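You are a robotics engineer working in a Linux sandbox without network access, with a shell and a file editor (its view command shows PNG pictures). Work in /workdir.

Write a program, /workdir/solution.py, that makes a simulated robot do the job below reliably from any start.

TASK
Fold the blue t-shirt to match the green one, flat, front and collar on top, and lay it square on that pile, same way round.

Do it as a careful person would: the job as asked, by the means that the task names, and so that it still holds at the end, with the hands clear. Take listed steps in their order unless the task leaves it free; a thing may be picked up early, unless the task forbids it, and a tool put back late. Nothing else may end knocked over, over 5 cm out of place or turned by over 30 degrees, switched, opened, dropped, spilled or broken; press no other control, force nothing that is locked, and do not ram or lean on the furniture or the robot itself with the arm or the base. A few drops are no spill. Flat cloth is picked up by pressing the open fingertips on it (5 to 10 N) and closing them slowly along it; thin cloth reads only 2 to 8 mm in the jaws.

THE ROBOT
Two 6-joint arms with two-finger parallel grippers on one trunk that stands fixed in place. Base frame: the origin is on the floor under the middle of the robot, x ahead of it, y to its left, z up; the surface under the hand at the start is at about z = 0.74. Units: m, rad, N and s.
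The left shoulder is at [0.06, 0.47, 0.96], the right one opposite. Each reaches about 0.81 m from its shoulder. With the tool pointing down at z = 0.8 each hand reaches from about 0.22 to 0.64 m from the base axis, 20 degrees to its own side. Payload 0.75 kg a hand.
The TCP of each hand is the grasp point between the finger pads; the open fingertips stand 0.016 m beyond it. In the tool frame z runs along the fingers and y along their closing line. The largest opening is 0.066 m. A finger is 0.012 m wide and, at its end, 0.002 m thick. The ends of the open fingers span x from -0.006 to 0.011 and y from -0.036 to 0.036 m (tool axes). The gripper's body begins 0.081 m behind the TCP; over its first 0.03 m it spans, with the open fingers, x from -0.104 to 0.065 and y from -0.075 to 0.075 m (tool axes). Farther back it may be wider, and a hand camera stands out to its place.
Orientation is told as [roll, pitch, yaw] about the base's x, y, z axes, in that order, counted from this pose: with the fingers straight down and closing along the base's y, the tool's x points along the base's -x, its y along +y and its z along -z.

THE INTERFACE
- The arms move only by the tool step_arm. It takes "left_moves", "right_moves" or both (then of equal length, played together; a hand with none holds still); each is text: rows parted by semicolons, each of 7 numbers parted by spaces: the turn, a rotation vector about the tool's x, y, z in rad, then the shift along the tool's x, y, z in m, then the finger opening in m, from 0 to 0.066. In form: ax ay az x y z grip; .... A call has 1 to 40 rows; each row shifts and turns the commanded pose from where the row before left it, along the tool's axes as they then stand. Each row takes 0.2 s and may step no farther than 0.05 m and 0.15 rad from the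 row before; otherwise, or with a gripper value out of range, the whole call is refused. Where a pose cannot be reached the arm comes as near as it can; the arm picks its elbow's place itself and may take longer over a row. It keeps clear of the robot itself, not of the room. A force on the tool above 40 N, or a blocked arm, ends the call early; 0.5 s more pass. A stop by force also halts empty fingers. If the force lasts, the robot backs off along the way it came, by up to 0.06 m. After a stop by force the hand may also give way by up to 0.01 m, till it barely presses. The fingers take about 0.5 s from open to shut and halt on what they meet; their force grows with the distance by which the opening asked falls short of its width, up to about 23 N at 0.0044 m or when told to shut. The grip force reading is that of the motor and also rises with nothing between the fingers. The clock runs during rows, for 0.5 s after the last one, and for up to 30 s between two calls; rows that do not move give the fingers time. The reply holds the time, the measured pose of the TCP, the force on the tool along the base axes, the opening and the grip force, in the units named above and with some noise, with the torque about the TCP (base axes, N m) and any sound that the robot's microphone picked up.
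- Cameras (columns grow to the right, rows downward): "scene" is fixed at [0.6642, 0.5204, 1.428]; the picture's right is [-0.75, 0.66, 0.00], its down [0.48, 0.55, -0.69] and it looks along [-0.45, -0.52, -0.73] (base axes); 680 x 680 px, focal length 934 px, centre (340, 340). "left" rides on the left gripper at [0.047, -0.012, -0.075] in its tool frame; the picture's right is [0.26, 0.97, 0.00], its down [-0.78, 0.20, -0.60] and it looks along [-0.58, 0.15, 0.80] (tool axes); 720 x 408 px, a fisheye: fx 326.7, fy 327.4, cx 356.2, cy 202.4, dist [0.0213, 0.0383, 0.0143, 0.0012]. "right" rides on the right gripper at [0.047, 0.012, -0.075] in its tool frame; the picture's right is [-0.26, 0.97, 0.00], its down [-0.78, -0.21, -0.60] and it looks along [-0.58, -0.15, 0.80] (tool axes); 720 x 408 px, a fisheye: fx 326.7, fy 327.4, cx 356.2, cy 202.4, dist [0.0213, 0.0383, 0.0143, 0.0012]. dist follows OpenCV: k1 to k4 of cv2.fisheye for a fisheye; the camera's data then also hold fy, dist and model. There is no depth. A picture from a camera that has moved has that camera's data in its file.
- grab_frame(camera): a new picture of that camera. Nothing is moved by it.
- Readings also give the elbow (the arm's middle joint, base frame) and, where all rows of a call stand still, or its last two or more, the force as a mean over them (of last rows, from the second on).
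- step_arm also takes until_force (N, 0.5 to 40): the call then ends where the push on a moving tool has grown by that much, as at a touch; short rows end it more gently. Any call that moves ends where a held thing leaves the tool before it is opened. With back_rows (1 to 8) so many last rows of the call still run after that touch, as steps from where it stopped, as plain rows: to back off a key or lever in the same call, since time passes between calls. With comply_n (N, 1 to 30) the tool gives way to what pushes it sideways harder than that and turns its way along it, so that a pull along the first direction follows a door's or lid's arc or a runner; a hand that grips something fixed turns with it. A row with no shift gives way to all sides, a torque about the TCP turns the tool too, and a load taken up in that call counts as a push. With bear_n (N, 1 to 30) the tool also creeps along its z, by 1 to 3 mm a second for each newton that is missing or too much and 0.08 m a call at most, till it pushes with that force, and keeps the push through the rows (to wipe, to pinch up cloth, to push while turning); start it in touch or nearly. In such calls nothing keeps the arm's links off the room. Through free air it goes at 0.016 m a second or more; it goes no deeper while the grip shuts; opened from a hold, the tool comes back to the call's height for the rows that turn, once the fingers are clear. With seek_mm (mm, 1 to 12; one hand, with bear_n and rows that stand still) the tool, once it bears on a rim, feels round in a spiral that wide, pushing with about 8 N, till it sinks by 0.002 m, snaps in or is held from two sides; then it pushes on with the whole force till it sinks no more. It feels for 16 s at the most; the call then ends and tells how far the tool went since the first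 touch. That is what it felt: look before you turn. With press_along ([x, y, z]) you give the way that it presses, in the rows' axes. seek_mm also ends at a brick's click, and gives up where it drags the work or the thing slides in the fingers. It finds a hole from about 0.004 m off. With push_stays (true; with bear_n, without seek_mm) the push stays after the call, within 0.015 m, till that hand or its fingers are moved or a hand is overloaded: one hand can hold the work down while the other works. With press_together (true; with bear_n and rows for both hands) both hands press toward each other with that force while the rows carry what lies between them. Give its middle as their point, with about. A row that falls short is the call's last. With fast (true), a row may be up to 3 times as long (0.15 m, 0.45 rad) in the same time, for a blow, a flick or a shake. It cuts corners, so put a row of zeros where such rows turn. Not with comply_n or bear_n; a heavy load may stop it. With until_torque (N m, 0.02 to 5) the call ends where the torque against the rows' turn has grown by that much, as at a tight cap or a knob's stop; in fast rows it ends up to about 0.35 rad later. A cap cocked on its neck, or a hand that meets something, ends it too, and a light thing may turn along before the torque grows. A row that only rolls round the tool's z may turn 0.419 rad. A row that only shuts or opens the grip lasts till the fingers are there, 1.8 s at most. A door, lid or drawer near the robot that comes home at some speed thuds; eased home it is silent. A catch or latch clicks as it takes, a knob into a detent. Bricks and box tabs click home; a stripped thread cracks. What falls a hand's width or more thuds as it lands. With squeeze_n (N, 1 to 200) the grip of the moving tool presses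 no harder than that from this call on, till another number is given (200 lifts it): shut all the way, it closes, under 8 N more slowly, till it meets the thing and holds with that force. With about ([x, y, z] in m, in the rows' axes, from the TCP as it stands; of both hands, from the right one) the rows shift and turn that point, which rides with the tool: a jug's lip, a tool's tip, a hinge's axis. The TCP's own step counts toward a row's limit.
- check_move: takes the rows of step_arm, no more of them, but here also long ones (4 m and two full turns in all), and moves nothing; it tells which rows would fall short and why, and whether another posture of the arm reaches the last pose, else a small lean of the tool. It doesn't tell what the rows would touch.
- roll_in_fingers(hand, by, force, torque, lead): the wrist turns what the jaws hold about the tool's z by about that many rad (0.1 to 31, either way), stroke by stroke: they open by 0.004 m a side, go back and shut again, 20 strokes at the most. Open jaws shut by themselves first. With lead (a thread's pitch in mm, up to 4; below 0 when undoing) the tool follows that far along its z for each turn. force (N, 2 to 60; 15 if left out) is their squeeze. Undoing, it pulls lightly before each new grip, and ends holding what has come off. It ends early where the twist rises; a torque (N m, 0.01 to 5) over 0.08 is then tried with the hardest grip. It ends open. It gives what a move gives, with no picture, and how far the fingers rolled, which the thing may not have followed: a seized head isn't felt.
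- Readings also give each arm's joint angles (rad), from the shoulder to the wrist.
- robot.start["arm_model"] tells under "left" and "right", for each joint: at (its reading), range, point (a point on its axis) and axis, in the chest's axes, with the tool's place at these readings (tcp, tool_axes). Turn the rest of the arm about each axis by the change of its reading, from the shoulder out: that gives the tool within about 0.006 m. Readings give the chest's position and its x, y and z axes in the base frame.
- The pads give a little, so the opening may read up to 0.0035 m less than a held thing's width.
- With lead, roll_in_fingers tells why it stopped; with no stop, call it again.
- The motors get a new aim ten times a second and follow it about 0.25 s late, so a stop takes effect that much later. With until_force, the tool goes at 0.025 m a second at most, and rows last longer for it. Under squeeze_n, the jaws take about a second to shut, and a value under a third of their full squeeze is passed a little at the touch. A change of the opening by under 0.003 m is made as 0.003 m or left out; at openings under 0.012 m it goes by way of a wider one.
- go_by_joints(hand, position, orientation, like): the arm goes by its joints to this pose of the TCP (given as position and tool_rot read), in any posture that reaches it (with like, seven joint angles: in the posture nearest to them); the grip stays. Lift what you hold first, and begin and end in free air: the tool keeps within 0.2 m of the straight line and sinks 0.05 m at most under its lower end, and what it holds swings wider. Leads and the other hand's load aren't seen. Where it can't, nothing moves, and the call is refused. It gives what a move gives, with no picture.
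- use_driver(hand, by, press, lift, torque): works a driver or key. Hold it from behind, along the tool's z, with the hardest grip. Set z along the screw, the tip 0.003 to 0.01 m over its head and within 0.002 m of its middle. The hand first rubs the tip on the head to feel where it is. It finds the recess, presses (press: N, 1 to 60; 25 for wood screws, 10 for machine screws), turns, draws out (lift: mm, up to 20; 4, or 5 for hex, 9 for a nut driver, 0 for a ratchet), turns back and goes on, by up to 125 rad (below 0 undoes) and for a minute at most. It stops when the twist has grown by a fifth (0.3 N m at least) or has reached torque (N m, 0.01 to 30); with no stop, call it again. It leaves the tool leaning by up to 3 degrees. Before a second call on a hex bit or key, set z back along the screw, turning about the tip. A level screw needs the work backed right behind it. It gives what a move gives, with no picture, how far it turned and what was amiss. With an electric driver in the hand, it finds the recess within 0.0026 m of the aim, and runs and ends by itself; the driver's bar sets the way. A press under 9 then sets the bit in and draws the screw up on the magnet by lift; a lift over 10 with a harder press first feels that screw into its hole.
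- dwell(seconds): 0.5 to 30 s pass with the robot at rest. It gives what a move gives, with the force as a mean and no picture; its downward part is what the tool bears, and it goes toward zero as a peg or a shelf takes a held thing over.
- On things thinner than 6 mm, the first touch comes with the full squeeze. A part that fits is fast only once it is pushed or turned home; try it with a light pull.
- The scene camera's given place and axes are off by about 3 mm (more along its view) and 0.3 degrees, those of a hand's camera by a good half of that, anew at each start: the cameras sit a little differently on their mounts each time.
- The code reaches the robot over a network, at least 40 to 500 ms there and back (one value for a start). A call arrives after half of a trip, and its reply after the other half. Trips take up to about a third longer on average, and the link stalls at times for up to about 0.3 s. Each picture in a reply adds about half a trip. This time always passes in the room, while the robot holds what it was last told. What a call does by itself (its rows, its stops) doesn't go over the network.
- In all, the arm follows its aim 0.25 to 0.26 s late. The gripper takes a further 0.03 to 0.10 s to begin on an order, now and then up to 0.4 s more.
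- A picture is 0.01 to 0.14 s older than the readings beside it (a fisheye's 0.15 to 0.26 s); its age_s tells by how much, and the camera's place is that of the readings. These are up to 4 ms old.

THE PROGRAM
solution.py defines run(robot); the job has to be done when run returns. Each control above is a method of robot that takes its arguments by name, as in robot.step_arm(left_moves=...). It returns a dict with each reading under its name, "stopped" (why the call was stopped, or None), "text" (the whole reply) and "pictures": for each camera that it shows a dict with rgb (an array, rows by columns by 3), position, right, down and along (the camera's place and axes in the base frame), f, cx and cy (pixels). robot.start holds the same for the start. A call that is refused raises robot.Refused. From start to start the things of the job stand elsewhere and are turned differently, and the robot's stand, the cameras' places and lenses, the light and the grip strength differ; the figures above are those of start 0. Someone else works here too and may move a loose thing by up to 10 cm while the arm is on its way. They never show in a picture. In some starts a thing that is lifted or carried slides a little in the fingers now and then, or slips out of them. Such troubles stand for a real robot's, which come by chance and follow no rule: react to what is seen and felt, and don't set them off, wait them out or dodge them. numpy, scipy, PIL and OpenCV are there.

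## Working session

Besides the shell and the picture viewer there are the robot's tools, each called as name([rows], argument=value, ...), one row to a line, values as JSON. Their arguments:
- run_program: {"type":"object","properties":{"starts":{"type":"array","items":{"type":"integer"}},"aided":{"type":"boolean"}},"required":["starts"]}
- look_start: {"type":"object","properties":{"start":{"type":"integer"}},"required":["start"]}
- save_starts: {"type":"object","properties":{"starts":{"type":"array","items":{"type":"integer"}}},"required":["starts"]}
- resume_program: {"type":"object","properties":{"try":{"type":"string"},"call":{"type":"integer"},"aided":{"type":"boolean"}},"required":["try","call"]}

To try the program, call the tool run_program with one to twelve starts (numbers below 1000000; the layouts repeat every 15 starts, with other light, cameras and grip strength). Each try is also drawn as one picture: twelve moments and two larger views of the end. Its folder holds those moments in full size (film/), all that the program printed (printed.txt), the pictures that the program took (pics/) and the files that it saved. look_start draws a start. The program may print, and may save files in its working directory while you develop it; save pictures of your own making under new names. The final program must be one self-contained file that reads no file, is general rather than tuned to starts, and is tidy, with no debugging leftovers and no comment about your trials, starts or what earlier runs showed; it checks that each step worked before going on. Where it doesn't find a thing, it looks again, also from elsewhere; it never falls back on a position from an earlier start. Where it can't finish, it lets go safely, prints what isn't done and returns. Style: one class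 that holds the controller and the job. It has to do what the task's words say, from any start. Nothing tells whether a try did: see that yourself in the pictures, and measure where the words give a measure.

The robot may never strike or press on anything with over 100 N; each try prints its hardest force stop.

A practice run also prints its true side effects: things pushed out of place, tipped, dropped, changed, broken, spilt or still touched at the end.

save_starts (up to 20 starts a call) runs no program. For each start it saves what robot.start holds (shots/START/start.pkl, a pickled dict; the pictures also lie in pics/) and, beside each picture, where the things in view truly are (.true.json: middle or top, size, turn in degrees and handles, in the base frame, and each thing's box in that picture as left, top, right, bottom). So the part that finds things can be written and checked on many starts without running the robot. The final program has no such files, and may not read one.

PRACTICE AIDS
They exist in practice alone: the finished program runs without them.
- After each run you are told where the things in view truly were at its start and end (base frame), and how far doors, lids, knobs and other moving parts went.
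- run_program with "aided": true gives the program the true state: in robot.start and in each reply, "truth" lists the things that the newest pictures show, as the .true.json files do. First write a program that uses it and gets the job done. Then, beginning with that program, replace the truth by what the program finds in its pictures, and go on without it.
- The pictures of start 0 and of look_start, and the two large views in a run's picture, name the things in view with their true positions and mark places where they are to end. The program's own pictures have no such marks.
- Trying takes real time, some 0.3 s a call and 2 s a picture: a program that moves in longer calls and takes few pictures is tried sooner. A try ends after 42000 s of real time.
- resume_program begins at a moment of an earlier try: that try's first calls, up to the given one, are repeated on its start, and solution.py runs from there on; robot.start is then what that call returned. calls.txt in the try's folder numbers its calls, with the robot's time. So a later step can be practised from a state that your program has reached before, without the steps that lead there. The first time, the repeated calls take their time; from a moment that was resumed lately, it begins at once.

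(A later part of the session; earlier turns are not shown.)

```bash
cd /workdir/dev; sed -n 420,840p main.py
```

```text
        views = []
        for height, wider in ((1.03, 0.0), (1.10, 0.08), (1.00, 0.04)):
            self.move(self.lifted(), ({hand: self.viewpoint(hand, middle + [0, s * (spread + wider)], height, -s * np.pi / 2)
                                       for hand, s in SIDE.items()}, FREE), rest=2)
            views += [self.look(hand) for hand in SIDE]
            shape = self.measure(views, BLUE, z, guess, sweep)
            if shape is not None:
                return shape
        raise RuntimeError("the blue shirt does not lie as it should")

    def find_pile(self, guess, colour=GREEN, z=PILE_TOP - 0.016):
        """Look down on the pile's top shirt with the right hand, and from elsewhere if need be."""
        self.move(self.lifted(), ({"left": self.parked("left")}, FREE))
        middle, views = box(guess)[0][:2], []
        for shift in ((-0.10, 0.0), (0.0, 0.0), (-0.05, 0.12), (-0.05, -0.12)):
            self.move(({"right": self.viewpoint("right", middle + shift, 1.03, 0.0, -8)}, FREE), rest=2)
            views.append(self.look("right"))
            shape = self.measure(views, colour, z, guess, 40) if len(views) > 1 else None
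            if shape is not None:
                return shape
        raise RuntimeError("the pile cannot be found")

    def corner_shift(self, hand, shape, corner, z):
        """How far a corner lies from where it is expected, seen from close by; None if it is not there."""
        polygon = outline(shape)
        points = self.edge_points([self.look(hand)], BLUE, z)
        points = points[np.linalg.norm(points - corner, axis=1) < 0.06]
        if len(points) < 10:
            return None
        shift = 0.02 * robust_fit(lambda x: distances(polygon, points - 0.02 * x), 2)
        return shift if (np.abs(distances(polygon, points - shift)) < 0.008).mean() > 0.5 else None

    def calibrate(self):
        """Find the flat shirt and the pile, and the joints' errors from the shirt's outline."""
        shirt = np.r_[0.25, 0.1, 0.0, LIES_OPEN, LIES_OPEN]
        self.move(({hand: self.viewpoint(hand, (0.40, 0.08 + 0.22 * s), 1.06, -s * np.pi / 2)
                    for hand, s in SIDE.items()}, FREE), rest=2)
        views = [self.look(camera) for camera in ("scene", "left", "right")]
        shirt = self.search(views, BLUE, TABLE, shirt, 60)
        for u, v, z, yaw, tilt in ((0.10, 0.24, 0.92, -80, 25), (0.24, 0.19, 0.94, -10, 0), (0.22, 0.14, 1.02, 60, -15)):
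            self.move(({hand: self.viewpoint(hand, place(shirt, (u, s * v)), z, s * rad(yaw), tilt)
                        for hand, s in SIDE.items()}, FREE), rest=2)
            views += [self.look(hand) for hand in SIDE]
        shirt = self.search(views, BLUE, TABLE, shirt, 30)
        rims = []
        for view in views:
            rays = self.edge_rays(view, BLUE)
            spots, slope = self.on_plane(view, rays, TABLE)
            rays = rays[(slope > 0.4) & (np.abs(distances(outline(shirt), spots)) < 0.1)]
            rims.append(rays[::len(rays) // 120 + 1])

        def unpack(x):
            errors = {"left": JOINT_ERROR * x[:6], "right": JOINT_ERROR * x[6:12]}
            return errors, shirt + np.r_[x[12:15] * [0.05, 0.05, rad(10)], np.zeros(6)]

        def residuals(x):
            errors, moved = unpack(x)
            spots, slopes = zip(*(self.on_plane(v, r, TABLE + 0.002, errors) for v, r in zip(views, rims)))
            spots = (spots[0] + 0.002 * x[15:],) + spots[1:]
            return distances(outline(moved), np.vstack(spots)) * np.concatenate(slopes)

        x = robust_fit(residuals, 17)
        if sum(map(len, rims)) < 300 or np.median(np.abs(residuals(x))) > 0.004:
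            raise RuntimeError("the flat blue shirt cannot be made out")
        self.joint_errors, shirt = unpack(x)
        self.aim = {hand: self.true_pose(hand) for hand in SIDE}
        return shirt

    # Handling cloth

    def pinch(self, shape, grasps, z, depth, over=0.11):
        """Pinch the cloth with both hands. grasps holds by hand the pose, the corner and the way out of it."""
        self.move(self.lifted(TABLE + over),
                  ({hand: np.r_[p[:2], TABLE + over, p[3:6], OPEN] for hand, (p, _, _) in grasps.items()}, FREE))
        shifts = {hand: np.zeros(2) for hand in grasps}
        for attempt in range(3):
            self.move(({hand: pose(grasps[hand][0][:2] + shift, TABLE + 0.05, grip=OPEN)
                        for hand, shift in shifts.items()}, 0.03), rest=2)
            presses = {}
            for hand in shifts:
                p, corner, out = grasps[hand]
                moved = np.r_[shape[:2] + shifts[hand], shape[2:]]
                shift = self.corner_shift(hand, moved, corner + shifts[hand], z)
                if shift is None:
                    return self.let_go()
                shifts[hand] = shifts[hand] + shift
                xy = p[:2] + shifts[hand] - 0.004 * unit(p[:2] - SHOULDER[hand][:2]) - 0.004 * attempt * out
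                lean = p[4:6] - rad(V["roll"] + 2 * attempt) * out
                presses[hand] = pose(xy, TABLE - depth - 0.002 * attempt, p[3], lean, p[6])
            self.move(({hand: np.r_[p[:2], TABLE + 0.035, p[3:]] for hand, p in presses.items()}, 0.008),
                      ({hand: pose(z=TABLE + 0.01) for hand in presses}, 0.015), (presses, 0.012))
            self.set_grip(presses, 0.0)
            shifts = {hand: shift for hand, shift in shifts.items() if not self.holds(hand)}
            if not shifts:
                return True
            self.move(({hand: pose(z=TABLE + 0.05) for hand in shifts}, 0.03))
        return self.let_go()

    def let_go(self):
        """Open both hands and lift them off. Always False, as it ends a step that went wrong."""
        self.set_grip(SIDE, 0.04)
        self.move(self.lifted())
        return False

    def slide(self, poses, centre, shift, turn, depth, spread=0.0):
        """Press the shut fingers on the cloth and slide it, turning it about a centre."""
        def key(part, z):
            return {hand: pose(centre + part * shift + (1 + part * spread) * turned(p[:2] - centre, part * turn),
                               TABLE + z, p[3] + part * turn, turned(p[4:6], part * turn), 0.0)
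                    for hand, p in poses.items()}

        if self.move(self.lifted(), (key(0, 0.10), FREE), (key(0, 0.03), 0.035), (key(0, -depth), 0.015)):
            self.move(*[(key(part, 0.004 - depth), 0.022) for part in (0.25, 0.5, 0.75, 1.0)])
        self.move(self.lifted(TABLE + 0.10))

    # Folding the sides

    def corner_grasp(self, hand, side, shirt, corner, out, bite):
        """How to pinch a corner of the flat shirt: (pose, corner, way out) and the point held, or None."""
        corner, out = place(shirt, corner * [1, side]), turned(unit(out) * [1, side], shirt[2])
        opening = bite + 0.007
        options = sorted(((turn, tilt) for turn in range(-35, 36, 5) for tilt in range(-14, 45, 2)),
                         key=lambda option: option[0] ** 2 + option[1] ** 2)
        for turn, tilt in options:
            yaw = shirt[2] + wrap(bearing(out) - side * np.pi / 2 - shirt[2]) + rad(turn)
            closing = side * heading(yaw + np.pi / 2)
            inner = corner - bite * unit(out + closing)
            ahead = np.interp(tilt, [-15, 0, 15], [-0.003, 0.004, 0.011])
            p = tilted(inner + closing * (opening / 2 + 0.001) + ahead * heading(yaw), TABLE - 0.01, yaw, tilt, opening)
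            if strain(hand, p) <= 0 and clears_trunk(p):
                return (p, corner, closing), np.abs(local(shirt, inner))
        return None

    def side_grasps(self, side, shirt):
        """By hand, the grasps of one side's cuff (by that side's hand) and hem; None if out of reach."""
        grasps = {hand: self.corner_grasp(hand, side, shirt, CUFF_CORNER, (0.27, 0.96), 0.032) if s == side
                  else self.corner_grasp(hand, side, shirt, HEM_CORNER, (-1, 1), V["hem_bite"])
                  for hand, s in SIDE.items()}
        return grasps if all(grasps.values()) else None

    def bring_in_reach(self, side, shirt):
        """Slide the shirt by the least that lets both hands pinch one side of it."""
        shifts = sorted(((x, y) for x in np.arange(-0.12, 0.13, 0.02) for y in np.arange(-0.12, 0.13, 0.04)),
                        key=lambda shift: np.hypot(shift[0], 1.5 * shift[1]))
        for shift in map(np.array, shifts):
            if all(self.side_grasps(side, np.r_[shirt[:2] + shift + (spare, 0), shirt[2:]]) for spare in (-0.02, 0.012)):
                break
        else:
            raise RuntimeError("the shirt lies out of reach")
        u, widths = (0.335, np.arange(0.125, 0.21, 0.01)) if shift[0] >= 0 else (0.08, [0.125])
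        for v in widths:
            poses = {hand: tilted(place(shirt, (u, v * s)), TABLE, -s * rad(52)) for hand, s in SIDE.items()}
            if all(strain(hand, p + np.r_[shift, np.zeros(5)]) < 0.10 for hand, p in poses.items()):
                break
        self.slide(poses, place(shirt, (u, 0)), shift, 0.0, 0.010, spread=0.04)
        return np.r_[shirt[:2] + shift, shirt[2:]]

    def fold_side(self, side, shirt, grasps, goal):
        """Draw the shirt taut to a goal frame by one side and fold that side in. Gives the shape to expect."""
        if not self.pinch(shirt, {hand: grasp for hand, (grasp, _) in grasps.items()}, TABLE + 0.003, 0.011):
            return shirt
        hem, shoulder = V["hem_crease"], V["shoulder_crease"]
        slant = (shoulder - hem) / SHOULDER_U
        drag, arc = [{} for _ in range(5)], [{} for _ in range(5)]
        for hand, (_, (u, v)) in grasps.items():
            cuff = SIDE[hand] == side
            start = self.aim[hand]
            yaw = start[3] + goal[2] - shirt[2]
            over_pile = cuff and side < 0
            height, slack = (0.07, 0.02) if over_pile else (0.035, 0.007) if cuff else (0.022, 0.006)
            end = within_reach(hand, tilted(place(goal, (u, side * (v - slack))), TABLE + height, yaw, grip=0.0))
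            for key, part in zip(drag, (0.12, 0.3, 0.5, 0.75, 1.0)):
                key[hand] = start + (end - start) * np.array([part, part, 0, part ** 2, part ** 2, part ** 2, 1])
                key[hand][2] = TABLE + height * min(1, 0.5 + part) + (SAG if cuff or side < 0 else SAG / 3)
            flap = v - hem - slant * u
            lean = leaning(0 if cuff else V["hem_lean"], goal[2] + side * np.pi / 2)
            peak = flap * (0.82 if cuff else V["arc"])
            for key, part, rise, sag in zip(arc, (0.275, 0.5, 0.725, 0.9, 0.985), (0.83, 1, 0.85, 0.51, 0.24), (1, 1, 0.5, 0, 0)):
                xy = place(goal, (u + 2 * flap * slant * part, side * (v - 2 * flap * part)))
                z = TABLE + max(height * (part < 0.5), peak * rise, 0.028) + SAG * sag
                key[hand] = pose(xy, z, yaw + (goal[2] - yaw) * part, lean * part, 0.0)
        expected = np.r_[goal, shirt[3:]]
        if not self.move(*[(key, 0.025) for key in drag]) or not self.move(*[(key, 0.03) for key in arc]):
            self.move(({hand: np.r_[p[:2], TABLE + 0.03, p[3:]] for hand, p in drag[-1].items()}, 0.03))
            self.let_go()
            return expected
        self.set_grip(SIDE, 0.03)
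        inward = heading(goal[2] - side * np.pi / 2)
        self.move(({hand: pose(self.aim[hand][:2] + V["back"] * inward, self.aim[hand][2] + 0.025) for hand in SIDE}, 0.02))
        expected[slice(3, 6) if side > 0 else slice(6, 9)] = 0.0, hem, shoulder
        return expected

    def fold_sides(self, shirt):
        first = -1 if shirt[1] > 0 else 1
        for side, x, y, angle in ((first, 0.272, 0.005, 6), (-first, 0.272, 0.025, 0)):
            for _ in range(4):
                grasps = self.side_grasps(side, shirt)
                if grasps is None:
                    shirt = self.bring_in_reach(side, shirt)
                else:
                    goal = np.array([x, side * max(y, side * shirt[1] + 0.022), side * rad(angle)])
                    shirt = self.fold_side(side, shirt, grasps, goal)
                shirt = self.find_blue(shirt, TABLE + 0.005)
                if not np.isnan(shirt[3 if side > 0 else 6]):
                    break
            else:
                raise RuntimeError("a side of the shirt could not be folded in")
        return shirt

    # Folding the hem up and turning the packet

    def end_grasps(self, shape, bite, inset, opening, hands, tilt):
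        """Grasps across the two near corners of a folded shape; hands names the left corner's hand first."""
        angle = box(shape)[0][2]
        grasps = {}
        for hand, side, corner in zip(hands, (1, -1), near_corners(shape)):
            xy = corner + turned((bite - opening / 2, -side * inset), angle)
            ahead = wrap(angle if SIDE[hand] == side else angle + np.pi)
            grasps[hand] = facing(hand, xy, TABLE, ahead, tilt, grip=opening), corner, -heading(angle)
        return grasps

    def fold_hem(self, strip):
        """Lift the hem, which draws the collar nearer, and lay it just short of the shoulders."""
        for _ in range(3):
            if self.pinch(strip, self.end_grasps(strip, 0.035, 0.02, 0.046, ("left", "right"), 36), TABLE + 0.008, 0.003):
                break
            strip = self.find_blue(strip, TABLE + 0.006)
        else:
            raise RuntimeError("the hem could not be pinched")
        angle = box(strip)[0][2]
        starts = {hand: self.aim[hand][:2] for hand in SIDE}
        end = 0.279 - V["hem_gap"]
        way = [(0.0, 0.04), (-0.015, 0.10), (-0.045, 0.175), (end - 0.252, 0.168), (end - 0.18, 0.168),
               (end - 0.099, 0.129), (end - 0.036, 0.076), (end, 0.04)]
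        keys = [({hand: facing(hand, starts[hand] + turned((u, 0.003 * s), angle), TABLE + z, angle, 36)
                  for hand, s in SIDE.items()}, 0.025 if u < 0 else 0.035) for u, z in way]
        if not self.move(*keys[:3], rest=1) or not self.move(*keys[3:]):
            raise RuntimeError("the hem slipped out of the fingers")
        self.set_grip(SIDE, 0.03)
        self.move(({hand: pose(self.aim[hand][:2] + turned((0.02, 0.02 * s), angle), self.aim[hand][2] + 0.04)
                    for hand, s in SIDE.items()}, 0.02))
        widths = strip[[4, 5, 7, 8]].reshape(2, 2)
        cuts = [(FOLDED[0], pair.mean(), pair[1]) for pair in widths]
        return self.find_blue(np.r_[strip[:2] - 0.12 * heading(angle), strip[2], np.ravel(cuts)], TABLE + 0.01)

    def turn_packet(self, packet, goal):
        """Turn the packet clockwise on the table, in strokes, until it lies at a goal frame."""
        for _ in range(5):
            frame = box(packet)[0]
            shift, turn = goal[:2] - frame[:2], wrap(goal[2] - frame[2] + rad(120)) - rad(120)
            if abs(turn) < rad(13) and np.abs(shift).max() < 0.022:
                return packet
            strokes = np.ceil(abs(turn) / rad(110))
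            shift, turn = shift / strokes, turn / strokes
            if strokes > 1:
                shift[0] = max(shift[0], 0.41 - frame[0])
            line = rad(85) - 1.08 * turn / 2
            poses = {hand: pose(frame[:2] + 0.066 * s * heading(line), TABLE, line - np.pi / 2, leaning(-21 * s, line))
                     for hand, s in SIDE.items()}
            self.slide(poses, frame[:2], shift, 1.08 * turn, 0.002)
            packet = self.find_blue(carried(packet, frame, frame + np.r_[shift, turn]), TABLE + 0.01)
        raise RuntimeError("the folded shirt could not be turned round")

    # Moving the pile

    @staticmethod
    def overreach(frame, size):
        """By how much a pile lies beyond where both hands can lay a shirt on it."""
        far, near = (place(frame, (u, 0.07)) - SHOULDER["left"][:2] for u in (size[0] / 2 + 0.01, 0.03 - size[0] / 2))
        return max(np.linalg.norm(far) - 0.755, np.linalg.norm(near) - 0.695, 0.383 - frame[0])

    @staticmethod
    def push_plan(frame, size, goal):
        """The direction into the face to push on, that face's depth, the push's offset along it and its room."""
        shift, turn = goal[:2] - frame[:2], wrap(goal[2] - frame[2])
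        course = wrap(bearing(shift) - frame[2] - turn / 2)
        face = int(np.round(course / (np.pi / 2)))
        depth, span = size[::-1] / 2 if face % 2 else size / 2
        slant = course - face * np.pi / 2
        offset = -(0.0064 * turn / np.linalg.norm(shift) + depth * np.sin(slant)) / np.cos(slant)
        return frame[2] + face * np.pi / 2, depth, offset, span - 0.047

    def work_spot(self, frame, size):
        """A frame, one push away, at which both hands reach the pile and which leaves room beside it."""
        options = []
        for angle in np.clip(rad(np.arange(-10, 16, 2.5)), frame[2] - rad(27), frame[2] + rad(27)):
            for slant in range(-30, 31, 3):
                course = heading((frame[2] + angle) / 2 + rad(90 + slant))
                spots = (np.r_[frame[:2] + length * course, angle] for length in np.arange(0.02, 0.5, 0.005))
                spot = next((s for s in spots if self.overreach(s, size) < -0.012), None)
                if spot is not None:
                    _, _, offset, room = self.push_plan(frame, size, spot)
                    cost = (place(spot, size / 2 * [[1, 1], [-1, 1]])[:, 1].max() + 0.0003 * abs(slant)
                            + 0.1 * np.linalg.norm((spot - frame)[:2]) + 0.03 * abs(angle - frame[2]) + 2 * max(0, abs(offset) - room))
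                    options.append((cost, *spot))
        if not options:
            raise RuntimeError("the pile cannot be brought within reach of both hands")
        return np.array(min(options)[1:])

    def push_pile(self, frame, size, goal):
        """Push the pile along an arc toward a goal with open fingers. Gives the frame to expect."""
        direction, depth, offset, room = self.push_plan(frame, size, goal)
        shift, turn = goal[:2] - frame[:2], wrap(goal[2] - frame[2])

        def middle(part):
            chord = part * np.sinc(part * turn / (2 * np.pi)) / np.sinc(turn / (2 * np.pi))
            return frame[:2] + chord * turned(shift, -turn * (1 - part) / 2)

        def key(hand, part, gap, z):
            yaw = wrap(direction) + part * turn
            xy = middle(part) + turned((-depth - gap, np.clip(offset, -room, room)), yaw)
            options = np.array([tilted(xy, TABLE + z, yaw, tilt, OPEN) for tilt in range(-4, 41, 2)])
            return options[np.argmin(np.maximum(strain(hand, options), 0) + 0.001 * np.abs(np.arange(len(options)) - 12))]

        parts = np.linspace(0, 1, int(np.linalg.norm(shift) / 0.018) + 2)
        ways = {hand: [key(hand, part, 0.003, 0.008) for part in parts] for hand in ("right", "left")}
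        reached = {hand: np.argmin([strain(hand, p) < 0.03 and clears_trunk(p) for p in way] + [False])
                   for hand, way in ways.items()}
        hand, other = sorted(reached, key=lambda name: -reached[name])
        if reached[hand] < 2:
            return frame
        part = parts[reached[hand] - 1]
        if self.move(self.lifted(0.92), ({other: self.parked(other)}, FREE),
                     *[({hand: key(hand, 0, 0.04, z)}, step) for z, step in ((0.16, FREE), (0.05, 0.04), (0.005, 0.02))]):
            self.move(*[({hand: p}, 0.02) for p in ways[hand][:reached[hand]]])
        self.move(({hand: key(hand, part, 0.03, 0.012)}, 0.02), ({hand: key(hand, part, 0.04, 0.16)}, 0.04))
        return np.r_[middle(part), frame[2] + part * turn]

    def fetch_pile(self, pile):
        """Push the pile until both hands reach it. Gives its shape and where it lay before."""
        pile = self.find_pile(pile)
        home = box(pile)[0]
        for _ in range(4):
            frame, size = box(pile)
            if self.overreach(frame, size) < 0:
                return pile, home
            spot = self.work_spot(frame, size)
            pile = self.find_pile(carried(pile, frame, self.push_pile(frame, size, spot)))
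        raise RuntimeError("the pile could not be pushed within reach of both hands")

    def return_pile(self, pile, packet, home):
        """Push the pile back to where it lay, following it by the shirt on top."""
        frame, size = box(pile)
        for _ in range(4):
            if np.linalg.norm((frame - home)[:2]) < 0.02 and abs(wrap(frame[2] - home[2])) < rad(15):
                return packet
            before = box(packet)[0]
            packet = self.find_pile(carried(packet, frame, self.push_pile(frame, size, home)), BLUE, PILE_TOP + 0.01)
            frame = carried(frame, before, box(packet)[0])
        if np.linalg.norm((frame - home)[:2]) > 0.04:
            raise RuntimeError("the pile is not back in its place")
        return packet

    # Laying the packet on the pile

    def lay_on_pile(self, packet, pile):
        """Lift the packet by its fold, let it hang and lay it down from the pile's far edge."""
        bite = V["bite"]
        for _ in range(3):
            grasps = self.end_grasps(packet, bite, V["inset"], bite + 0.016, ("right", "left"), 33)
            if self.pinch(packet, grasps, TABLE + 0.011, 0.002, over=0.14):
                break
            packet = self.find_blue(packet, TABLE + 0.01)
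        else:
            raise RuntimeError("the folded shirt could not be pinched")
        (start, (length, _)), (frame, size) = box(packet), box(pile)
        held = {hand: local(start, self.aim[hand][:2]) * [1, -1] + (0, 0.003 * s) for hand, s in SIDE.items()}
        hang = length - 0.012
        top = PILE_TOP + hang + 0.03

        def key(at, u, z, pitch, tilt=20, wider=0.0):
            return {hand: facing(hand, place(at, held[hand] + (u, s * wider)), z, wrap(at[2]), 33 if s > 0 else tilt, pitch)
                    for hand, s in SIDE.items()}

        over = np.r_[place(start, (2 * np.mean([p[0] for p in held.values()]), 0)), start[2] + np.pi]
        far, near = size[0] / 2 + length / 2 + V["u0"] - 0.005, V["end"]
        keys = [(key(over, u, z, V["p0"] * part, 33), 0.03)
                for u, z, part in ((0, 0.79, 0.2), (-0.01, 0.87, 0.5), (-0.027, 0.94, 0.8), (-0.04, top, 1))]
        lower = []
        for part in (0.04, 0.2, 0.4, 0.6, 0.78, 0.92, 1.0):
            height = (1 - part) * (1 - V["taut"]) + V["taut"] * np.sqrt(1 - part ** 2) * (1 - 0.3 * part ** 2)
            z = PILE_TOP + 0.022 + hang * height - 0.035 * (1 - part)
            lower.append((key(frame, far + (near - far) * part, z, V["p0"] + (V["pe"] - V["p0"]) * part), 0.022))
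        if not (self.move(*keys) and self.move((key(frame, far, top, V["p0"]), 0.025), rest=2) and self.move(*lower)):
            raise RuntimeError("the folded shirt slipped out of the fingers")
        self.set_grip(SIDE, V["op"])
        self.move((key(frame, near - V["cm"], PILE_TOP + 0.05, V["pe"], wider=0.012), 0.015),
                  (key(frame, near - V["cm"], 0.92, 0, wider=0.04), 0.04))
        return self.find_pile(carried(packet, start, frame), BLUE, PILE_TOP + 0.01)

    # The job

    def do_job(self):
        shirt = self.calibrate()
        pile = self.find_pile(np.r_[0.12, -0.33, 0.0, FOLDED, FOLDED])
        packet = self.fold_hem(self.fold_sides(self.find_blue(shirt, TABLE + 0.003)))
        frame, size = box(pile)
        spot = self.work_spot(frame, size)
        edge = place(spot, size / 2 * [[-1, 1], [1, 1]])
        beside = max(0.08, np.interp(0.47, *edge.T) + 0.185, edge[:, 1].max() + 0.125)
        packet = self.turn_packet(packet, np.array([0.37, beside, np.pi]))
        pile, home = self.fetch_pile(pile)
        packet = self.lay_on_pile(packet, pile)
        self.return_pile(pile, packet, home)

    def run(self):
        try:
            self.do_job()
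        except (RuntimeError, self.robot.Refused) as trouble:
            print("Not done:", trouble)
            self.let_go()
        self.move(self.lifted(0.95), ({hand: self.parked(hand) for hand in SIDE}, FREE))


def run(robot):
    ShirtFolder(robot).run()
```

```bash
cd /workdir/dev; cat wrap.py; cat fake2.py; cat show.py; cat variants.py; cat lg.py; ls /workdir/runs | tail -20; ls /workdir/dev
```

```text
# ---- development wrapper ----
import pickle as _pk, time as _tm, traceback as _tb
_LOG=open('log.txt','w'); _PICS=[]; _TAG=['start']; _T={}; _t0=_tm.time(); _F=[None]
np.set_printoptions(suppress=True,precision=3,linewidth=250)
def print(*a): _LOG.write(' '.join(str(x) for x in a)+'\n'); _LOG.flush()
def _deg(a): return np.round(np.degrees(a),1)
def _save():
    if _F[0] is not None and not _FAKE: _pk.dump(_PICS,open('log.pkl','wb'))
class _Spy:
    def __init__(s,r): s.r=r; s.start=r.start; s.Refused=r.Refused; s.n=0; s.last=r.start; s.note(r.start)
    def note(s,r):
        for o in r.get('truth') or []: _T[o['name'].split()[-2]]=o
    def step_arm(s,**k):
        s.n+=1; s.last=r=s.r.step_arm(**k)
        extra=[x for x in r['text'].split('\n') if 'stopped' in x or 'out of reach' in x]
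        if extra: print('SHORT',_TAG[0],s.n,extra)
        return r
    def grab_frame(s,camera,debug=''):
        s.n+=1; r=s.r.grab_frame(camera=camera); s.note(r); p=r['pictures'][camera]; f=_F[0]
        if not _FAKE:
            _PICS.append(dict(tag=_TAG[0]+debug,cam=camera,n=s.n,pic={k:v for k,v in p.items() if k!='rgb'},read={'truth':r.get('truth')},last={k:v for k,v in s.last.items() if k not in('pictures','arm_model','truth')},
                sent=dict(f.sent),err=dict(f.joint_errors),jpg=cv2.imencode('.jpg',p['rgb'],[cv2.IMWRITE_JPEG_QUALITY,85 if debug else 95,cv2.IMWRITE_JPEG_SAMPLING_FACTOR,cv2.IMWRITE_JPEG_SAMPLING_FACTOR_444])[1].tobytes()))
        return r
def _state(f,tag,hands=SIDE):
    for h in hands:
        p=f.true_pose(h); print(f"  {tag:10s} c={f.robot.n} t={f.reply['time_s']} w={_tm.time()-_t0:.0f} {h[0]} tip={p[:3].round(3).tolist()} rot={_deg(p[3:6]).round().astype(int).tolist()} err={np.round((p-f.aim[h])[:3]*1000).astype(int).tolist()} F={f.reply[h+'_ft_force']} o={f.reply[h+'_opening']}")
def _truth():
    b=_T.get('blue')
    if b: print('  truth',_TAG[0],b['own_corners'],'neck',b['neck'],'top',b['top_z'],'c',b['corners'])
def _shape(s):
    o=f'fr={s[:2].round(3).tolist()} {_deg(s[2])} cuts={np.round(s[3:]*1000).tolist()}'
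    if not np.isnan(s).any(): fr,sz=box(s); o+=f' box={fr[:2].round(3).tolist()} {_deg(wrap(fr[2]))} {sz.round(3).tolist()}'
    return o
class _Dev(ShirtFolder):
    def tag(s,t): _TAG[0]=t
    def calibrate(s):
        s.tag('cal'); r=super().calibrate(); print('CAL',{h:_deg(e).tolist() for h,e in s.joint_errors.items()},_shape(r),'t',s.reply['time_s']); _truth(); return r
    def measure(s,views,colour,z,guess,sweep):
        r=super().measure(views,colour,z,guess,sweep)
        if _PICS: _PICS[-1]['fit']=dict(n=len(views),colour=colour,z=z,guess=guess,sweep=sweep,shape=r)
        print('FIT',_TAG[0],'blue' if colour==BLUE else 'green',len(views),None if r is None else _shape(r),f't={s.reply["time_s"]} w={_tm.time()-_t0:.0f} c={s.robot.n}')
        if colour==BLUE: _truth()
        if z>0.76: print('  pile',{k:(_T[k]['centre'][:2],_T[k]['yaw']+90) for k in('green','red') if k in _T})
        _save(); return r
    def corner_shift(s,hand,shape,corner,z):
        r=super().corner_shift(hand,shape,corner,z); print('  shift',_TAG[0],hand,None if r is None else np.round(r*1000))
        if _PICS: _PICS[-1]['corner']=dict(shape=shape,corner=corner,z=z,shift=r)
        return r
    def snap(s,t,cams=('scene','left','right')):
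        for c in cams: s.robot.grab_frame(c,t)
        _truth()
    def set_grip(s,hands,opening):
        _state(s,_TAG[0]+('press' if opening==0 else 'down'),hands); s.snap('press' if opening==0 else 'down',tuple(hands) if opening==0 else ('scene','left','right')); super().set_grip(hands,opening)
        if opening==0: _state(s,_TAG[0]+'shut',hands); s.snap('shut',tuple(hands))
    def move(s,*k,**kw):
        r=super().move(*k,**kw)
        if all(s.aim[h][6]==0 and s.holds(h) for h in SIDE) and not _FAKE: _state(s,_TAG[0]+'held'); s.snap('held')
        return r
    def fold_side(s,side,*a): s.tag('L' if side>0 else 'R'); print('GRASP',{h:(g[0][0][:2].round(3).tolist(),_deg(g[0][0][3:6]).tolist(),g[1].round(3).tolist()) for h,g in a[1].items()},'goal',a[2]); return super().fold_side(side,*a)
    def fold_sides(s,*a):
        if V.get('stop')=='look': raise RuntimeError('stop')
        return super().fold_sides(*a)
    def bring_in_reach(s,*a): s.tag('pre'); r=super().bring_in_reach(*a); print('BRING',(r-a[1])[:2]); return r
    def fold_hem(s,*a): s.tag('H'); return super().fold_hem(*a)
    def turn_packet(s,*a): s.tag('W'); print('TURN goal',a[1]); return super().turn_packet(*a)
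    def push_pile(s,frame,size,goal): s.tag('P'); r=super().push_pile(frame,size,goal); print('PUSH',frame[:2],_deg(frame[2]),'goal',goal[:2],_deg(goal[2]),'expect',r[:2],_deg(r[2])); return r
    def lay_on_pile(s,*a): s.tag('T'); return super().lay_on_pile(*a)
_VARS=VARIANTS
def run(robot):
    global _FAKE; _FAKE=type(robot).__name__=='Fake2'
    V.update(_VARS.get('all',{})); V.update(_VARS.get(robot.start['left_position'][1],{})); print(V)
    f=_F[0]=_Dev(_Spy(robot))
    if _FAKE: robot.attach(f)
    try: f.run(); f.tag('end'); f.snap('',('scene',)); print('END',f.reply['time_s'],_T)
    except Exception: print(_tb.format_exc())
    finally: _save()
# kinematic stand-in with drawn pictures; the cloth does what the program expects of it, with noise
import sys,importlib,numpy as np,cv2,time
from fake import *
from geo import rays,camR
sys.path.insert(0,'/workdir')
import solution as S
class Fake2(Fake):
    def __init__(s,i):
        super().__init__(i); s.rng=np.random.default_rng(i); T={o['name'].split()[-2]:o for o in s.start['truth']}; s.start.pop('truth')
        c=np.array(T['blue']['own_corners'])[:,:2]; d=c[2]+c[1]-c[3]-c[0]
        s.blue=np.r_[(c[0]+c[1])/2,np.arctan2(d[1],d[0])-np.pi/2,[np.nan]*6]; s.bz=0.742
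        P=[(.499,-.256,7),(.572,-.359,-22),(.411,-.404,8),(.457,-.265,-22),(.378,-.325,-9),(.44,-.46,31),(.468,-.355,14),(.467,-.42,-12),(.40,-.335,2),(.441,-.314,3),(.421,-.257,1),(.454,-.301,-19),(.514,-.313,-2),(.394,-.259,6),(.456,-.423,-15)][i%15]
        g=np.r_[0,0,0,S.FOLDED,S.FOLDED]; s.green=S.carried(g,S.box(g)[0],np.array([P[0],P[1],np.radians(P[2])]))
        s.dq={h:s.rng.normal(size=6)*np.radians([.9,.4,.4,2.5,1.3,3]) for h in s.p}; s.cam={}
        for c,p in s.start['pictures'].items():
            H,W=p['rgb'].shape[:2]; r=rays(p,np.stack(np.meshgrid(np.arange(W),np.arange(H)),-1)).astype(np.float32)
            if c=='scene': s.cam[c]=(r,None,None,None); continue
            m=cv2.morphologyEx((p['rgb'].max(-1)<0.3*np.percentile(p['rgb'],95)).astype(np.uint8),cv2.MORPH_CLOSE,np.ones((9,9)))>0; m[:95]=False
            s.cam[c]=(r,s.R[c].T@(p['position']-s.p[c]),s.R[c].T@camR(p),m)
    def rep(s): s.start['truth']=0; r=super().rep(); s.start.pop('truth'); r['text']=''; return r
    def grab_frame(s,camera):
        s.t+=0.15; r,c0,R0_,m=s.cam[camera]; p=dict(s.start['pictures'][camera]); C,R=p['position'],camR(p)
        if m is not None:
            h=camera; a=s.arm[h]; x0,Q0=a.fk(a.q)[:2]; x1,Q1=a.fk(a.q+s.dq[h])[:2]; Q=Q1@Q0.T@s.R[h]; x=s.p[h]+x1-x0
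            C,R=x+Q@c0,Q@R0_; Rr=s.R[h]@R0_; p.update(position=s.p[h]+s.R[h]@c0,right=Rr[:,0],down=Rr[:,1],along=Rr[:,2])
        d=r@R.T.astype(np.float32); im=np.empty(r.shape,np.uint8); im[:]=(200,190,170)
        for shape,z,col in sorted(((s.green,0.777,(84,115,72)),(s.blue,s.bz,(80,115,145))),key=lambda t:t[1]):
            k=(z-C[2])/np.minimum(d[...,2],-0.01); M=cv2.fillPoly(np.zeros((1200,1800),np.uint8),[np.round((S.outline(shape)[:,::-1]+[0.9,0])*16000).astype(np.int32)],1,shift=4)
            im[cv2.remap(M,((C[1]+d[...,1]*k+0.9)*1000).astype(np.float32),((C[0]+d[...,0]*k)*1000).astype(np.float32),cv2.INTER_NEAREST)>0]=col
        if m is not None: im[m]=(35,33,30)
        p['rgb']=im; s.pic=im; return {'pictures':{camera:p}}
    def noisy(s,sh,k=1):
        m=np.r_[S.outline(sh).mean(0),0]; return S.carried(sh,m,m+s.rng.normal(size=3)*[.006,.006,.04]*k)
    def attach(s,f):
        s.f=f; fb,fp,pp=f.find_blue,f.find_pile,f.push_pile
        def find_blue(g,z,*a):
            if S._TAG[0]!='cal': s.blue=s.noisy(g); s.bz=z
            return fb(g,z,*a)
        def push_pile(fr,size,goal):
            r=pp(fr,size,goal); r2=r+s.rng.normal(size=3)*[.006,.006,.04]; s.green=S.carried(s.green,fr,r2)
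            if s.bz>0.78: s.blue=S.carried(s.blue,fr,r2)
            return r
        def find_pile(g,colour=S.GREEN,*a):
            if colour==S.BLUE and s.bz<0.78: s.blue=s.noisy(g); s.bz=0.792
            return fp(g,colour,*a)
        f.find_blue,f.find_pile,f.push_pile=find_blue,find_pile,push_pile
if __name__=='__main__':
    for i in sys.argv[1:]:
        f=Fake2(int(i)); t=time.time(); S.print('=====',i,{h:np.degrees(d).round(1).tolist() for h,d in f.dq.items()},f.blue[:3],S.box(f.green)[0]); S._TAG[0]='start'; S.run(f); print(i,'time',round(f.t),'cpu',round(time.time()-t))
import sys,numpy as np,cv2
from sheet import *
import main as M
from scipy.spatial.transform import Rotation as Rot
def cam(e,err=None):
    p=e['pic']; C=np.array(p['position'],float); R=camR(p); h=e['cam']
    if h=='scene': return R,C
    f=M.ShirtFolder.__new__(M.ShirtFolder); f.reply=e['last']; read=f.read_pose(h,e['sent'][h]); tw=(err or e['err'])[h]@M.joint_twists(h,read); T=Rot.from_rotvec(tw[:3]).as_matrix()
    return T@R, read[:3]+tw[3:]+T@(C-read[:3])
def poly(im,e,P,z,col,R,C):
    Q=np.vstack([np.linspace(a,b,8) for a,b in zip(P,np.roll(P,-1,0))]); uv=project(e['pic'],np.c_[Q,np.full(len(Q),z)],R,C)
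    cv2.polylines(im,[np.round(uv*4).astype(np.int32)],True,col,1,cv2.LINE_AA,2)
def label(im,t): cv2.putText(im,t,(5,15),0,0.5,(255,0,0),1); return im
def name(run): return run.split('start')[1]
def fits(run,tags=None,scale=1,colour=None):
    L=load(run); out=[]
    for i,e in enumerate(L):
        if 'fit' in e and (not tags or e['tag'] in tags) and (colour is None or e['fit']['colour']==colour):
            f=e['fit']
            for v in L[i-min(f['n'],2)+1:i+1]:
                im=bright(v['pic']['rgb']); R,C=cam(v)
                if f['shape'] is not None: poly(im,v,M.outline(f['shape']),f['z'],(255,255,0),R,C)
                else: poly(im,v,M.outline(f['guess']),f['z'],(255,0,0),R,C)
                out.append(label(cv2.resize(im,None,fx=scale,fy=scale,interpolation=cv2.INTER_AREA),f"{name(run)} {v['tag']} {v['cam'][0]} {v['n']}"))
    return out
def top(e,c,z,half=0.17,res=0.001):
    R,C=cam(e); return bright(ortho(e['pic'],z,(c[0]-half,c[0]+half),(c[1]-half,c[1]+half),res,R,C))
def crop(e,c,z=0.78,half=110,scale=1.5):
    u,v=project(e['pic'],np.array([c[0],c[1],z])); im=cv2.copyMakeBorder(bright(e['pic']['rgb']),300,300,300,300,0); u=int(np.clip(u,-150,800))+300; v=int(np.clip(v,-150,800))+300
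    return cv2.resize(im[v-half:v+half,u-half:u+half],None,fx=scale,fy=scale,interpolation=cv2.INTER_CUBIC)
def merged(run,i,half=(0.27,0.27),res=0.0016,c=None,draw=True):
    L=load(run); e=L[i]; f=e['fit']; sh=f['shape'] if f['shape'] is not None else f['guess']; P=M.outline(sh); c=(P.min(0)+P.max(0))/2 if c is None else np.array(c)
    x=(c[0]-half[0],c[0]+half[0]); y=(c[1]-half[1],c[1]+half[1]); ims=[]
    for v in L[i-1:i+1]:
        R,C=cam(v); p=dict(v['pic']); p['rgb']=bright(p['rgb']); im=ortho(p,f['z'],x,y,res,R,C); ok=cv2.erode((im.max(-1)>95).astype(np.uint8),np.ones((5,5)))>0
        Y=np.arange(y[1],y[0],-res)[None,:]+0*ok; ims.append((im,ok*(1/(0.01+np.abs(Y-C[1])))))
    im=np.where((ims[0][1]>ims[1][1])[...,None],ims[0][0],ims[1][0]).copy()
    if draw:
        for q in P: cv2.circle(im,(int((y[1]-q[1])/res),int((x[1]-q[0])/res)),1,(255,255,0),-1)
    return label(im,f"{name(run)} {e['tag']} {e['n']}"+(' NONE' if f['shape'] is None else ''))
def fitidx(run,tags,colour=M.BLUE): return [i for i,e in enumerate(load(run)) if 'fit' in e and e['tag'] in tags and e['fit']['colour']==colour]
def single(run,i,k=0,half=(0.15,0.15),res=0.0011):
    L=load(run); e=L[i]; f=e['fit']; sh=f['shape'] if f['shape'] is not None else f['guess']; P=M.outline(sh); c=(P.min(0)+P.max(0))/2
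    x=(c[0]-half[0],c[0]+half[0]); y=(c[1]-half[1],c[1]+half[1]); v=L[i-k]; R,C=cam(v); p=dict(v['pic']); p['rgb']=bright(p['rgb']); im=ortho(p,f['z'],x,y,res,R,C)
    for q in P: cv2.circle(im,(int((y[1]-q[1])/res),int((x[1]-q[0])/res)),1,(255,255,0),-1)
    return label(im,f"{name(run)} {e['tag']} {v['cam'][0]} {e['n']}"+(' NONE' if f['shape'] is None else ''))
def corners(run,tags,scale=0.63,cams=('left','right')):
    out=[]
    for e in load(run):
        if 'corner' in e and e['tag'] in tags and e['cam'] in cams:
            k=e['corner']; im=bright(e['pic']['rgb']); R,C=cam(e); P=M.outline(k['shape']); poly(im,e,P,k['z'],(255,0,0),R,C)
            if k['shift'] is not None: poly(im,e,P+k['shift'],k['z'],(255,255,0),R,C)
            out.append(label(cv2.resize(im,None,fx=scale,fy=scale,interpolation=cv2.INTER_AREA),f"{name(run)} {e['tag']} {e['cam'][0]} {e['n']}"))
    return out
VARIANTS={.2256:dict(hem_crease=.072), .2633:dict(bite=.02), .3554:dict(arc=1.1), .3826:dict(bite=.035), .1806:dict(p0=15,pe=5), .1555:dict(taut=.9),
 .3841:dict(hem_crease=.065,arc=1.05), .2262:dict(p0=35,pe=25), .4006:dict(op=.066,cm=.005), .2509:dict(taut=.3,hem_crease=.085,arc=1.1)}
import re,ast,numpy as np,glob
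np.set_printoptions(suppress=True,precision=3,linewidth=200)
def truth(run):
    T={}
    for l in open(f'/workdir/runs/{run}/log.txt'):
        m=re.match(r'  truth (\S+) (\[\[.*?\]\]) neck (\[.*?\]) top (\S+) c (.*)',l)
        if m: T[m[1]]=dict(own=np.array(ast.literal_eval(m[2])),neck=np.array(ast.literal_eval(m[3])),top=float(m[4]),c=np.array(ast.literal_eval(m[5])))
    return T
def hands(run):
    H={}
    for l in open(f'/workdir/runs/{run}/log.txt'):
        m=re.match(r'(\S+) +.*? ([lr]) tip=(\[.*?\]) .*err=(\[.*?\]) rerr.* o=(\S+)',l)
        if m: H[m[1],m[2]]=dict(tip=np.array(ast.literal_eval(m[3])),o=float(m[5]),line=l)
    return H
def dirs(a): return np.array([np.cos(a),np.sin(a)]),np.array([-np.sin(a),np.cos(a)])
def uv(fr,p): U,V=dirs(fr[1]); d=np.asarray(p)[...,:2]-fr[0]; return np.stack([d@U,d@V],-1)
def runs(n): return sorted([r.split('/')[-1] for r in glob.glob(f'/workdir/runs/{n}_*')],key=lambda r:int(r.split('start')[1]))
013_start22
013_start25
014_start15
014_start16
014_start18
014_start20
014_start22
014_start25
015_start0
015_start1
015_start10
015_start12
015_start13
015_start14
015_start2
015_start3
015_start4
015_start5
015_start6
015_start7
base.py
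base2.py
base3.py
base4.py
base5.py
cal.py
cal2.py
cal3.py
col.py
e1.py
e2.py
e3.py
e4.py
e5.py
e6.py
e7.py
fake.py
fake2.py
geo.py
hv.py
hv2.py
lg.py
log.pkl
log.txt
main.py
mk.sh
ov.py
p1.py
p2.py
sheet.py
show.py
st.py
variants.py
wrap.py
```

```bash
cd /workdir/runs; for r in 015_start*; do echo == $r; grep -E "PUSH|pile \{|Not done|SHORT" $r/log.txt | cut -c1-220; done
```

```text
== 015_start0
  pile {'green': ([0.499, -0.256], 7.0), 'red': ([0.501, -0.26], 5.0)}
SHORT H 81 ['stopped in row 1 (left hand): the force on the tool passed its limit at 40 N (the readings are from after the stop); the commanded pose is now the measured one']
  pile {'green': ([0.499, -0.256], 7.0), 'red': ([0.501, -0.26], 5.0)}
PUSH [ 0.503 -0.256] 9.3 goal [ 0.443 -0.189] 15.0 expect [ 0.443 -0.189] 15.0
  pile {'green': ([0.452, -0.182], 13.0), 'red': ([0.452, -0.18], 11.0)}
Not done: the folded shirt could not be pinched
== 015_start1
  pile {'green': ([0.572, -0.359], -22.0), 'red': ([0.566, -0.362], -24.0)}
SHORT H 84 ["left hand out of reach, approached as far as the arm can: row 4 (row 4: the arm would meet the robot's body; short by 0.004 m and 0.035 rad)"]
SHORT H 91 ["left hand out of reach, approached as far as the arm can: row 1 (row 1: the arm would meet the robot's body; short by 0.008 m and 0.0 rad)"]
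SHORT H 105 ["left hand out of reach, approached as far as the arm can: row 3 (row 3: the arm would meet the robot's body; short by 0.005 m and 0.0 rad)"]
SHORT H 111 ["left hand out of reach, approached as far as the arm can: row 1 (row 1: the arm would meet the robot's body; short by 0.003 m and 0.07 rad)"]
SHORT H 112 ["left hand out of reach, approached as far as the arm can: row 1 (row 1: the arm would meet the robot's body; short by 0.004 m and 0.07 rad)"]
SHORT H 126 ["left hand out of reach, approached as far as the arm can: row 4 (row 4: the arm would meet the robot's body; short by 0.007 m and 0.035 rad)"]
SHORT H 132 ["left hand out of reach, approached as far as the arm can: row 1 (row 1: the arm would meet the robot's body; short by 0.005 m and 0.052 rad)"]
SHORT H 133 ["left hand out of reach, approached as far as the arm can: row 1 (row 1: the arm would meet the robot's body; short by 0.008 m and 0.07 rad)"]
Not done: the hem could not be pinched
== 015_start10
  pile {'green': ([0.421, -0.257], 1.0), 'red': ([0.42, -0.266], -2.0)}
  pile {'green': ([0.421, -0.257], 1.0), 'red': ([0.42, -0.266], -2.0)}
PUSH [ 0.424 -0.264] 1.4 goal [ 0.397 -0.216] 10.0 expect [ 0.397 -0.216] 10.0
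  pile {'green': ([0.413, -0.193], 18.0), 'red': ([0.415, -0.197], 16.0)}
  pile {'green': ([0.413, -0.193], 18.0), 'red': ([0.415, -0.197], 16.0)}
PUSH [ 0.417 -0.199] 18.9 goal [ 0.424 -0.264] 1.4 expect [ 0.424 -0.264] 1.4
  pile {'green': ([0.414, -0.253], -3.0), 'red': ([0.415, -0.253], -1.0)}
== 015_start12
  pile {'green': ([0.514, -0.313], -2.0), 'red': ([0.513, -0.324], -5.0)}
  pile {'green': ([0.514, -0.313], -2.0), 'red': ([0.513, -0.324], -5.0)}
PUSH [ 0.53 -0.31] -1.0 goal [ 0.443 -0.194] 15.0 expect [ 0.443 -0.194] 15.0
  pile {'green': ([0.467, -0.183], 18.0), 'red': ([0.467, -0.184], 16.0)}
  pile {'green': ([0.467, -0.183], 18.0), 'red': ([0.467, -0.184], 16.0)}
PUSH [ 0.482 -0.18 ] 19.6 goal [ 0.53 -0.31] -1.0 expect [ 0.53 -0.31] -1.0
  pile {'green': ([0.501, -0.306], -4.0), 'red': ([0.5, -0.306], -3.0)}
== 015_start13
  pile {'green': ([0.394, -0.259], 6.0), 'red': ([0.396, -0.264], 3.0)}
  pile {'green': ([0.395, -0.26], 5.0), 'red': ([0.396, -0.264], 3.0)}
PUSH [ 0.399 -0.26 ] 6.3 goal [ 0.395 -0.21 ] 7.5 expect [ 0.395 -0.21 ] 7.5
  pile {'green': ([0.387, -0.199], 11.0), 'red': ([0.389, -0.2], 10.0)}
  pile {'green': ([0.387, -0.199], 11.0), 'red': ([0.389, -0.2], 10.0)}
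PUSH [ 0.391 -0.199] 12.4 goal [ 0.399 -0.26 ] 6.3 expect [ 0.399 -0.26 ] 6.3
  pile {'green': ([0.394, -0.259], 3.0), 'red': ([0.397, -0.255], 4.0)}
== 015_start14
  pile {'green': ([0.456, -0.423], -15.0), 'red': ([0.452, -0.431], -18.0)}
  pile {'green': ([0.456, -0.423], -15.0), 'red': ([0.452, -0.431], -18.0)}
PUSH [ 0.456 -0.422] -14.4 goal [ 0.397 -0.215] 10.0 expect [ 0.397 -0.215] 10.0
  pile {'green': ([0.423, -0.2], 14.0), 'red': ([0.423, -0.199], 11.0)}
  pile {'green': ([0.423, -0.2], 14.0), 'red': ([0.423, -0.199], 11.0)}
PUSH [ 0.422 -0.2  ] 15.2 goal [ 0.456 -0.422] -14.4 expect [ 0.456 -0.422] -14.4
  pile {'green': ([0.451, -0.414], -18.0), 'red': ([0.449, -0.414], -17.0)}
== 015_start2
  pile {'green': ([0.411, -0.404], 8.0), 'red': ([0.413, -0.408], 5.0)}
  pile {'green': ([0.411, -0.404], 8.0), 'red': ([0.413, -0.408], 5.0)}
PUSH [ 0.419 -0.405] 8.5 goal [ 0.398 -0.212] 10.0 expect [ 0.398 -0.212] 10.0
  pile {'green': ([0.369, -0.208], 15.0), 'red': ([0.37, -0.206], 12.0)}
PUSH [ 0.377 -0.207] 15.6 goal [ 0.395 -0.15 ] 10.0 expect [ 0.395 -0.15 ] 10.0
  pile {'green': ([0.361, -0.149], 10.0), 'red': ([0.363, -0.146], 8.0)}
PUSH [ 0.37  -0.148] 11.2 goal [ 0.395 -0.083] 0.0 expect [ 0.395 -0.083] 0.0
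  pile {'green': ([0.36, -0.08], 1.0), 'red': ([0.359, -0.083], -2.0)}
PUSH [ 0.369 -0.079] 1.6 goal [ 0.396 -0.031] 0.0 expect [ 0.396 -0.031] -0.0
  pile {'green': ([0.367, -0.029], 3.0), 'red': ([0.368, -0.03], 0.0)}
Not done: the pile could not be pushed within reach of both hands
== 015_start3
  pile {'green': ([0.457, -0.265], -22.0), 'red': ([0.451, -0.268], -25.0)}
SHORT H 84 ["left hand out of reach, approached as far as the arm can: row 4 (row 4: the arm would meet the robot's body; short by 0.009 m and 0.017 rad)"]
SHORT H 105 ["left hand out of reach, approached as far as the arm can: row 3 (row 3: the arm would meet the robot's body; short by 0.012 m and 0.0 rad)"]
SHORT H 126 ["left hand out of reach, approached as far as the arm can: row 3 (row 3: the arm would meet the robot's body; short by 0.011 m and 0.0 rad)"]
Not done: the hem could not be pinched
== 015_start4
  pile {'green': ([0.378, -0.325], -9.0), 'red': ([0.375, -0.339], -11.0)}
  pile {'green': ([0.378, -0.325], -9.0), 'red': ([0.375, -0.339], -11.0)}
PUSH [ 0.374 -0.332] -8.4 goal [ 0.397 -0.215] 10.0 expect [ 0.397 -0.215] 10.0
  pile {'green': ([0.396, -0.199], 14.0), 'red': ([0.398, -0.199], 11.0)}
  pile {'green': ([0.396, -0.199], 14.0), 'red': ([0.398, -0.199], 11.0)}
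PUSH [ 0.394 -0.207] 14.3 goal [ 0.374 -0.332] -8.4 expect [ 0.374 -0.332] -8.4
  pile {'green': ([0.382, -0.322], -10.0), 'red': ([0.384, -0.33], -10.0)}
PUSH [ 0.398 -0.334] -10.6 goal [ 0.374 -0.332] -8.4 expect [ 0.374 -0.332] -8.4
  pile {'green': ([0.374, -0.321], -9.0), 'red': ([0.377, -0.33], -10.0)}
== 015_start5
  pile {'green': ([0.44, -0.46], 31.0), 'red': ([0.442, -0.471], 28.0)}
  pile {'green': ([0.44, -0.46], 31.0), 'red': ([0.442, -0.471], 28.0)}
PUSH [ 0.44  -0.464] 32.3 goal [ 0.395 -0.218] 12.5 expect [ 0.395 -0.218] 12.5
  pile {'green': ([0.363, -0.213], 15.0), 'red': ([0.364, -0.211], 13.0)}
PUSH [ 0.365 -0.221] 16.9 goal [ 0.395 -0.131] 0.0 expect [ 0.395 -0.131] 0.0
  pile {'green': ([0.359, -0.118], 3.0), 'red': ([0.36, -0.12], 1.0)}
PUSH [ 0.362 -0.126] 4.5 goal [ 0.397 -0.06 ] 0.0 expect [ 0.397 -0.06 ] 0.0
  pile {'green': ([0.364, -0.049], 2.0), 'red': ([0.364, -0.05], 1.0)}
PUSH [ 0.368 -0.056] 3.6 goal [ 0.397 -0.003] 0.0 expect [ 0.397 -0.003] -0.0
  pile {'green': ([0.367, 0.007], 2.0), 'red': ([0.368, 0.006], 1.0)}
Not done: the pile could not be pushed within reach of both hands
== 015_start6
  pile {'green': ([0.468, -0.355], 14.0), 'red': ([0.47, -0.357], 11.0)}
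  pile {'green': ([0.468, -0.355], 14.0), 'red': ([0.47, -0.357], 11.0)}
PUSH [ 0.47  -0.351] 15.2 goal [ 0.405 -0.216] 12.5 expect [ 0.405 -0.216] 12.5
  pile {'green': ([0.402, -0.215], 15.0), 'red': ([0.402, -0.213], 13.0)}
  pile {'green': ([0.402, -0.215], 15.0), 'red': ([0.402, -0.213], 13.0)}
PUSH [ 0.404 -0.211] 16.2 goal [ 0.47  -0.351] 15.2 expect [ 0.47  -0.351] 15.2
  pile {'green': ([0.463, -0.353], 13.0), 'red': ([0.462, -0.345], 12.0)}
== 015_start7
  pile {'green': ([0.467, -0.42], -12.0), 'red': ([0.463, -0.431], -15.0)}
  pile {'green': ([0.467, -0.42], -12.0), 'red': ([0.463, -0.431], -15.0)}
PUSH [ 0.461 -0.419] -11.1 goal [ 0.397 -0.214] 10.0 expect [ 0.397 -0.214] 10.0
  pile {'green': ([0.416, -0.206], 13.0), 'red': ([0.416, -0.204], 11.0)}
  pile {'green': ([0.416, -0.206], 13.0), 'red': ([0.416, -0.204], 11.0)}
PUSH [ 0.411 -0.206] 14.6 goal [ 0.461 -0.419] -11.1 expect [ 0.461 -0.419] -11.1
  pile {'green': ([0.462, -0.415], -11.0), 'red': ([0.459, -0.411], -14.0)}
```

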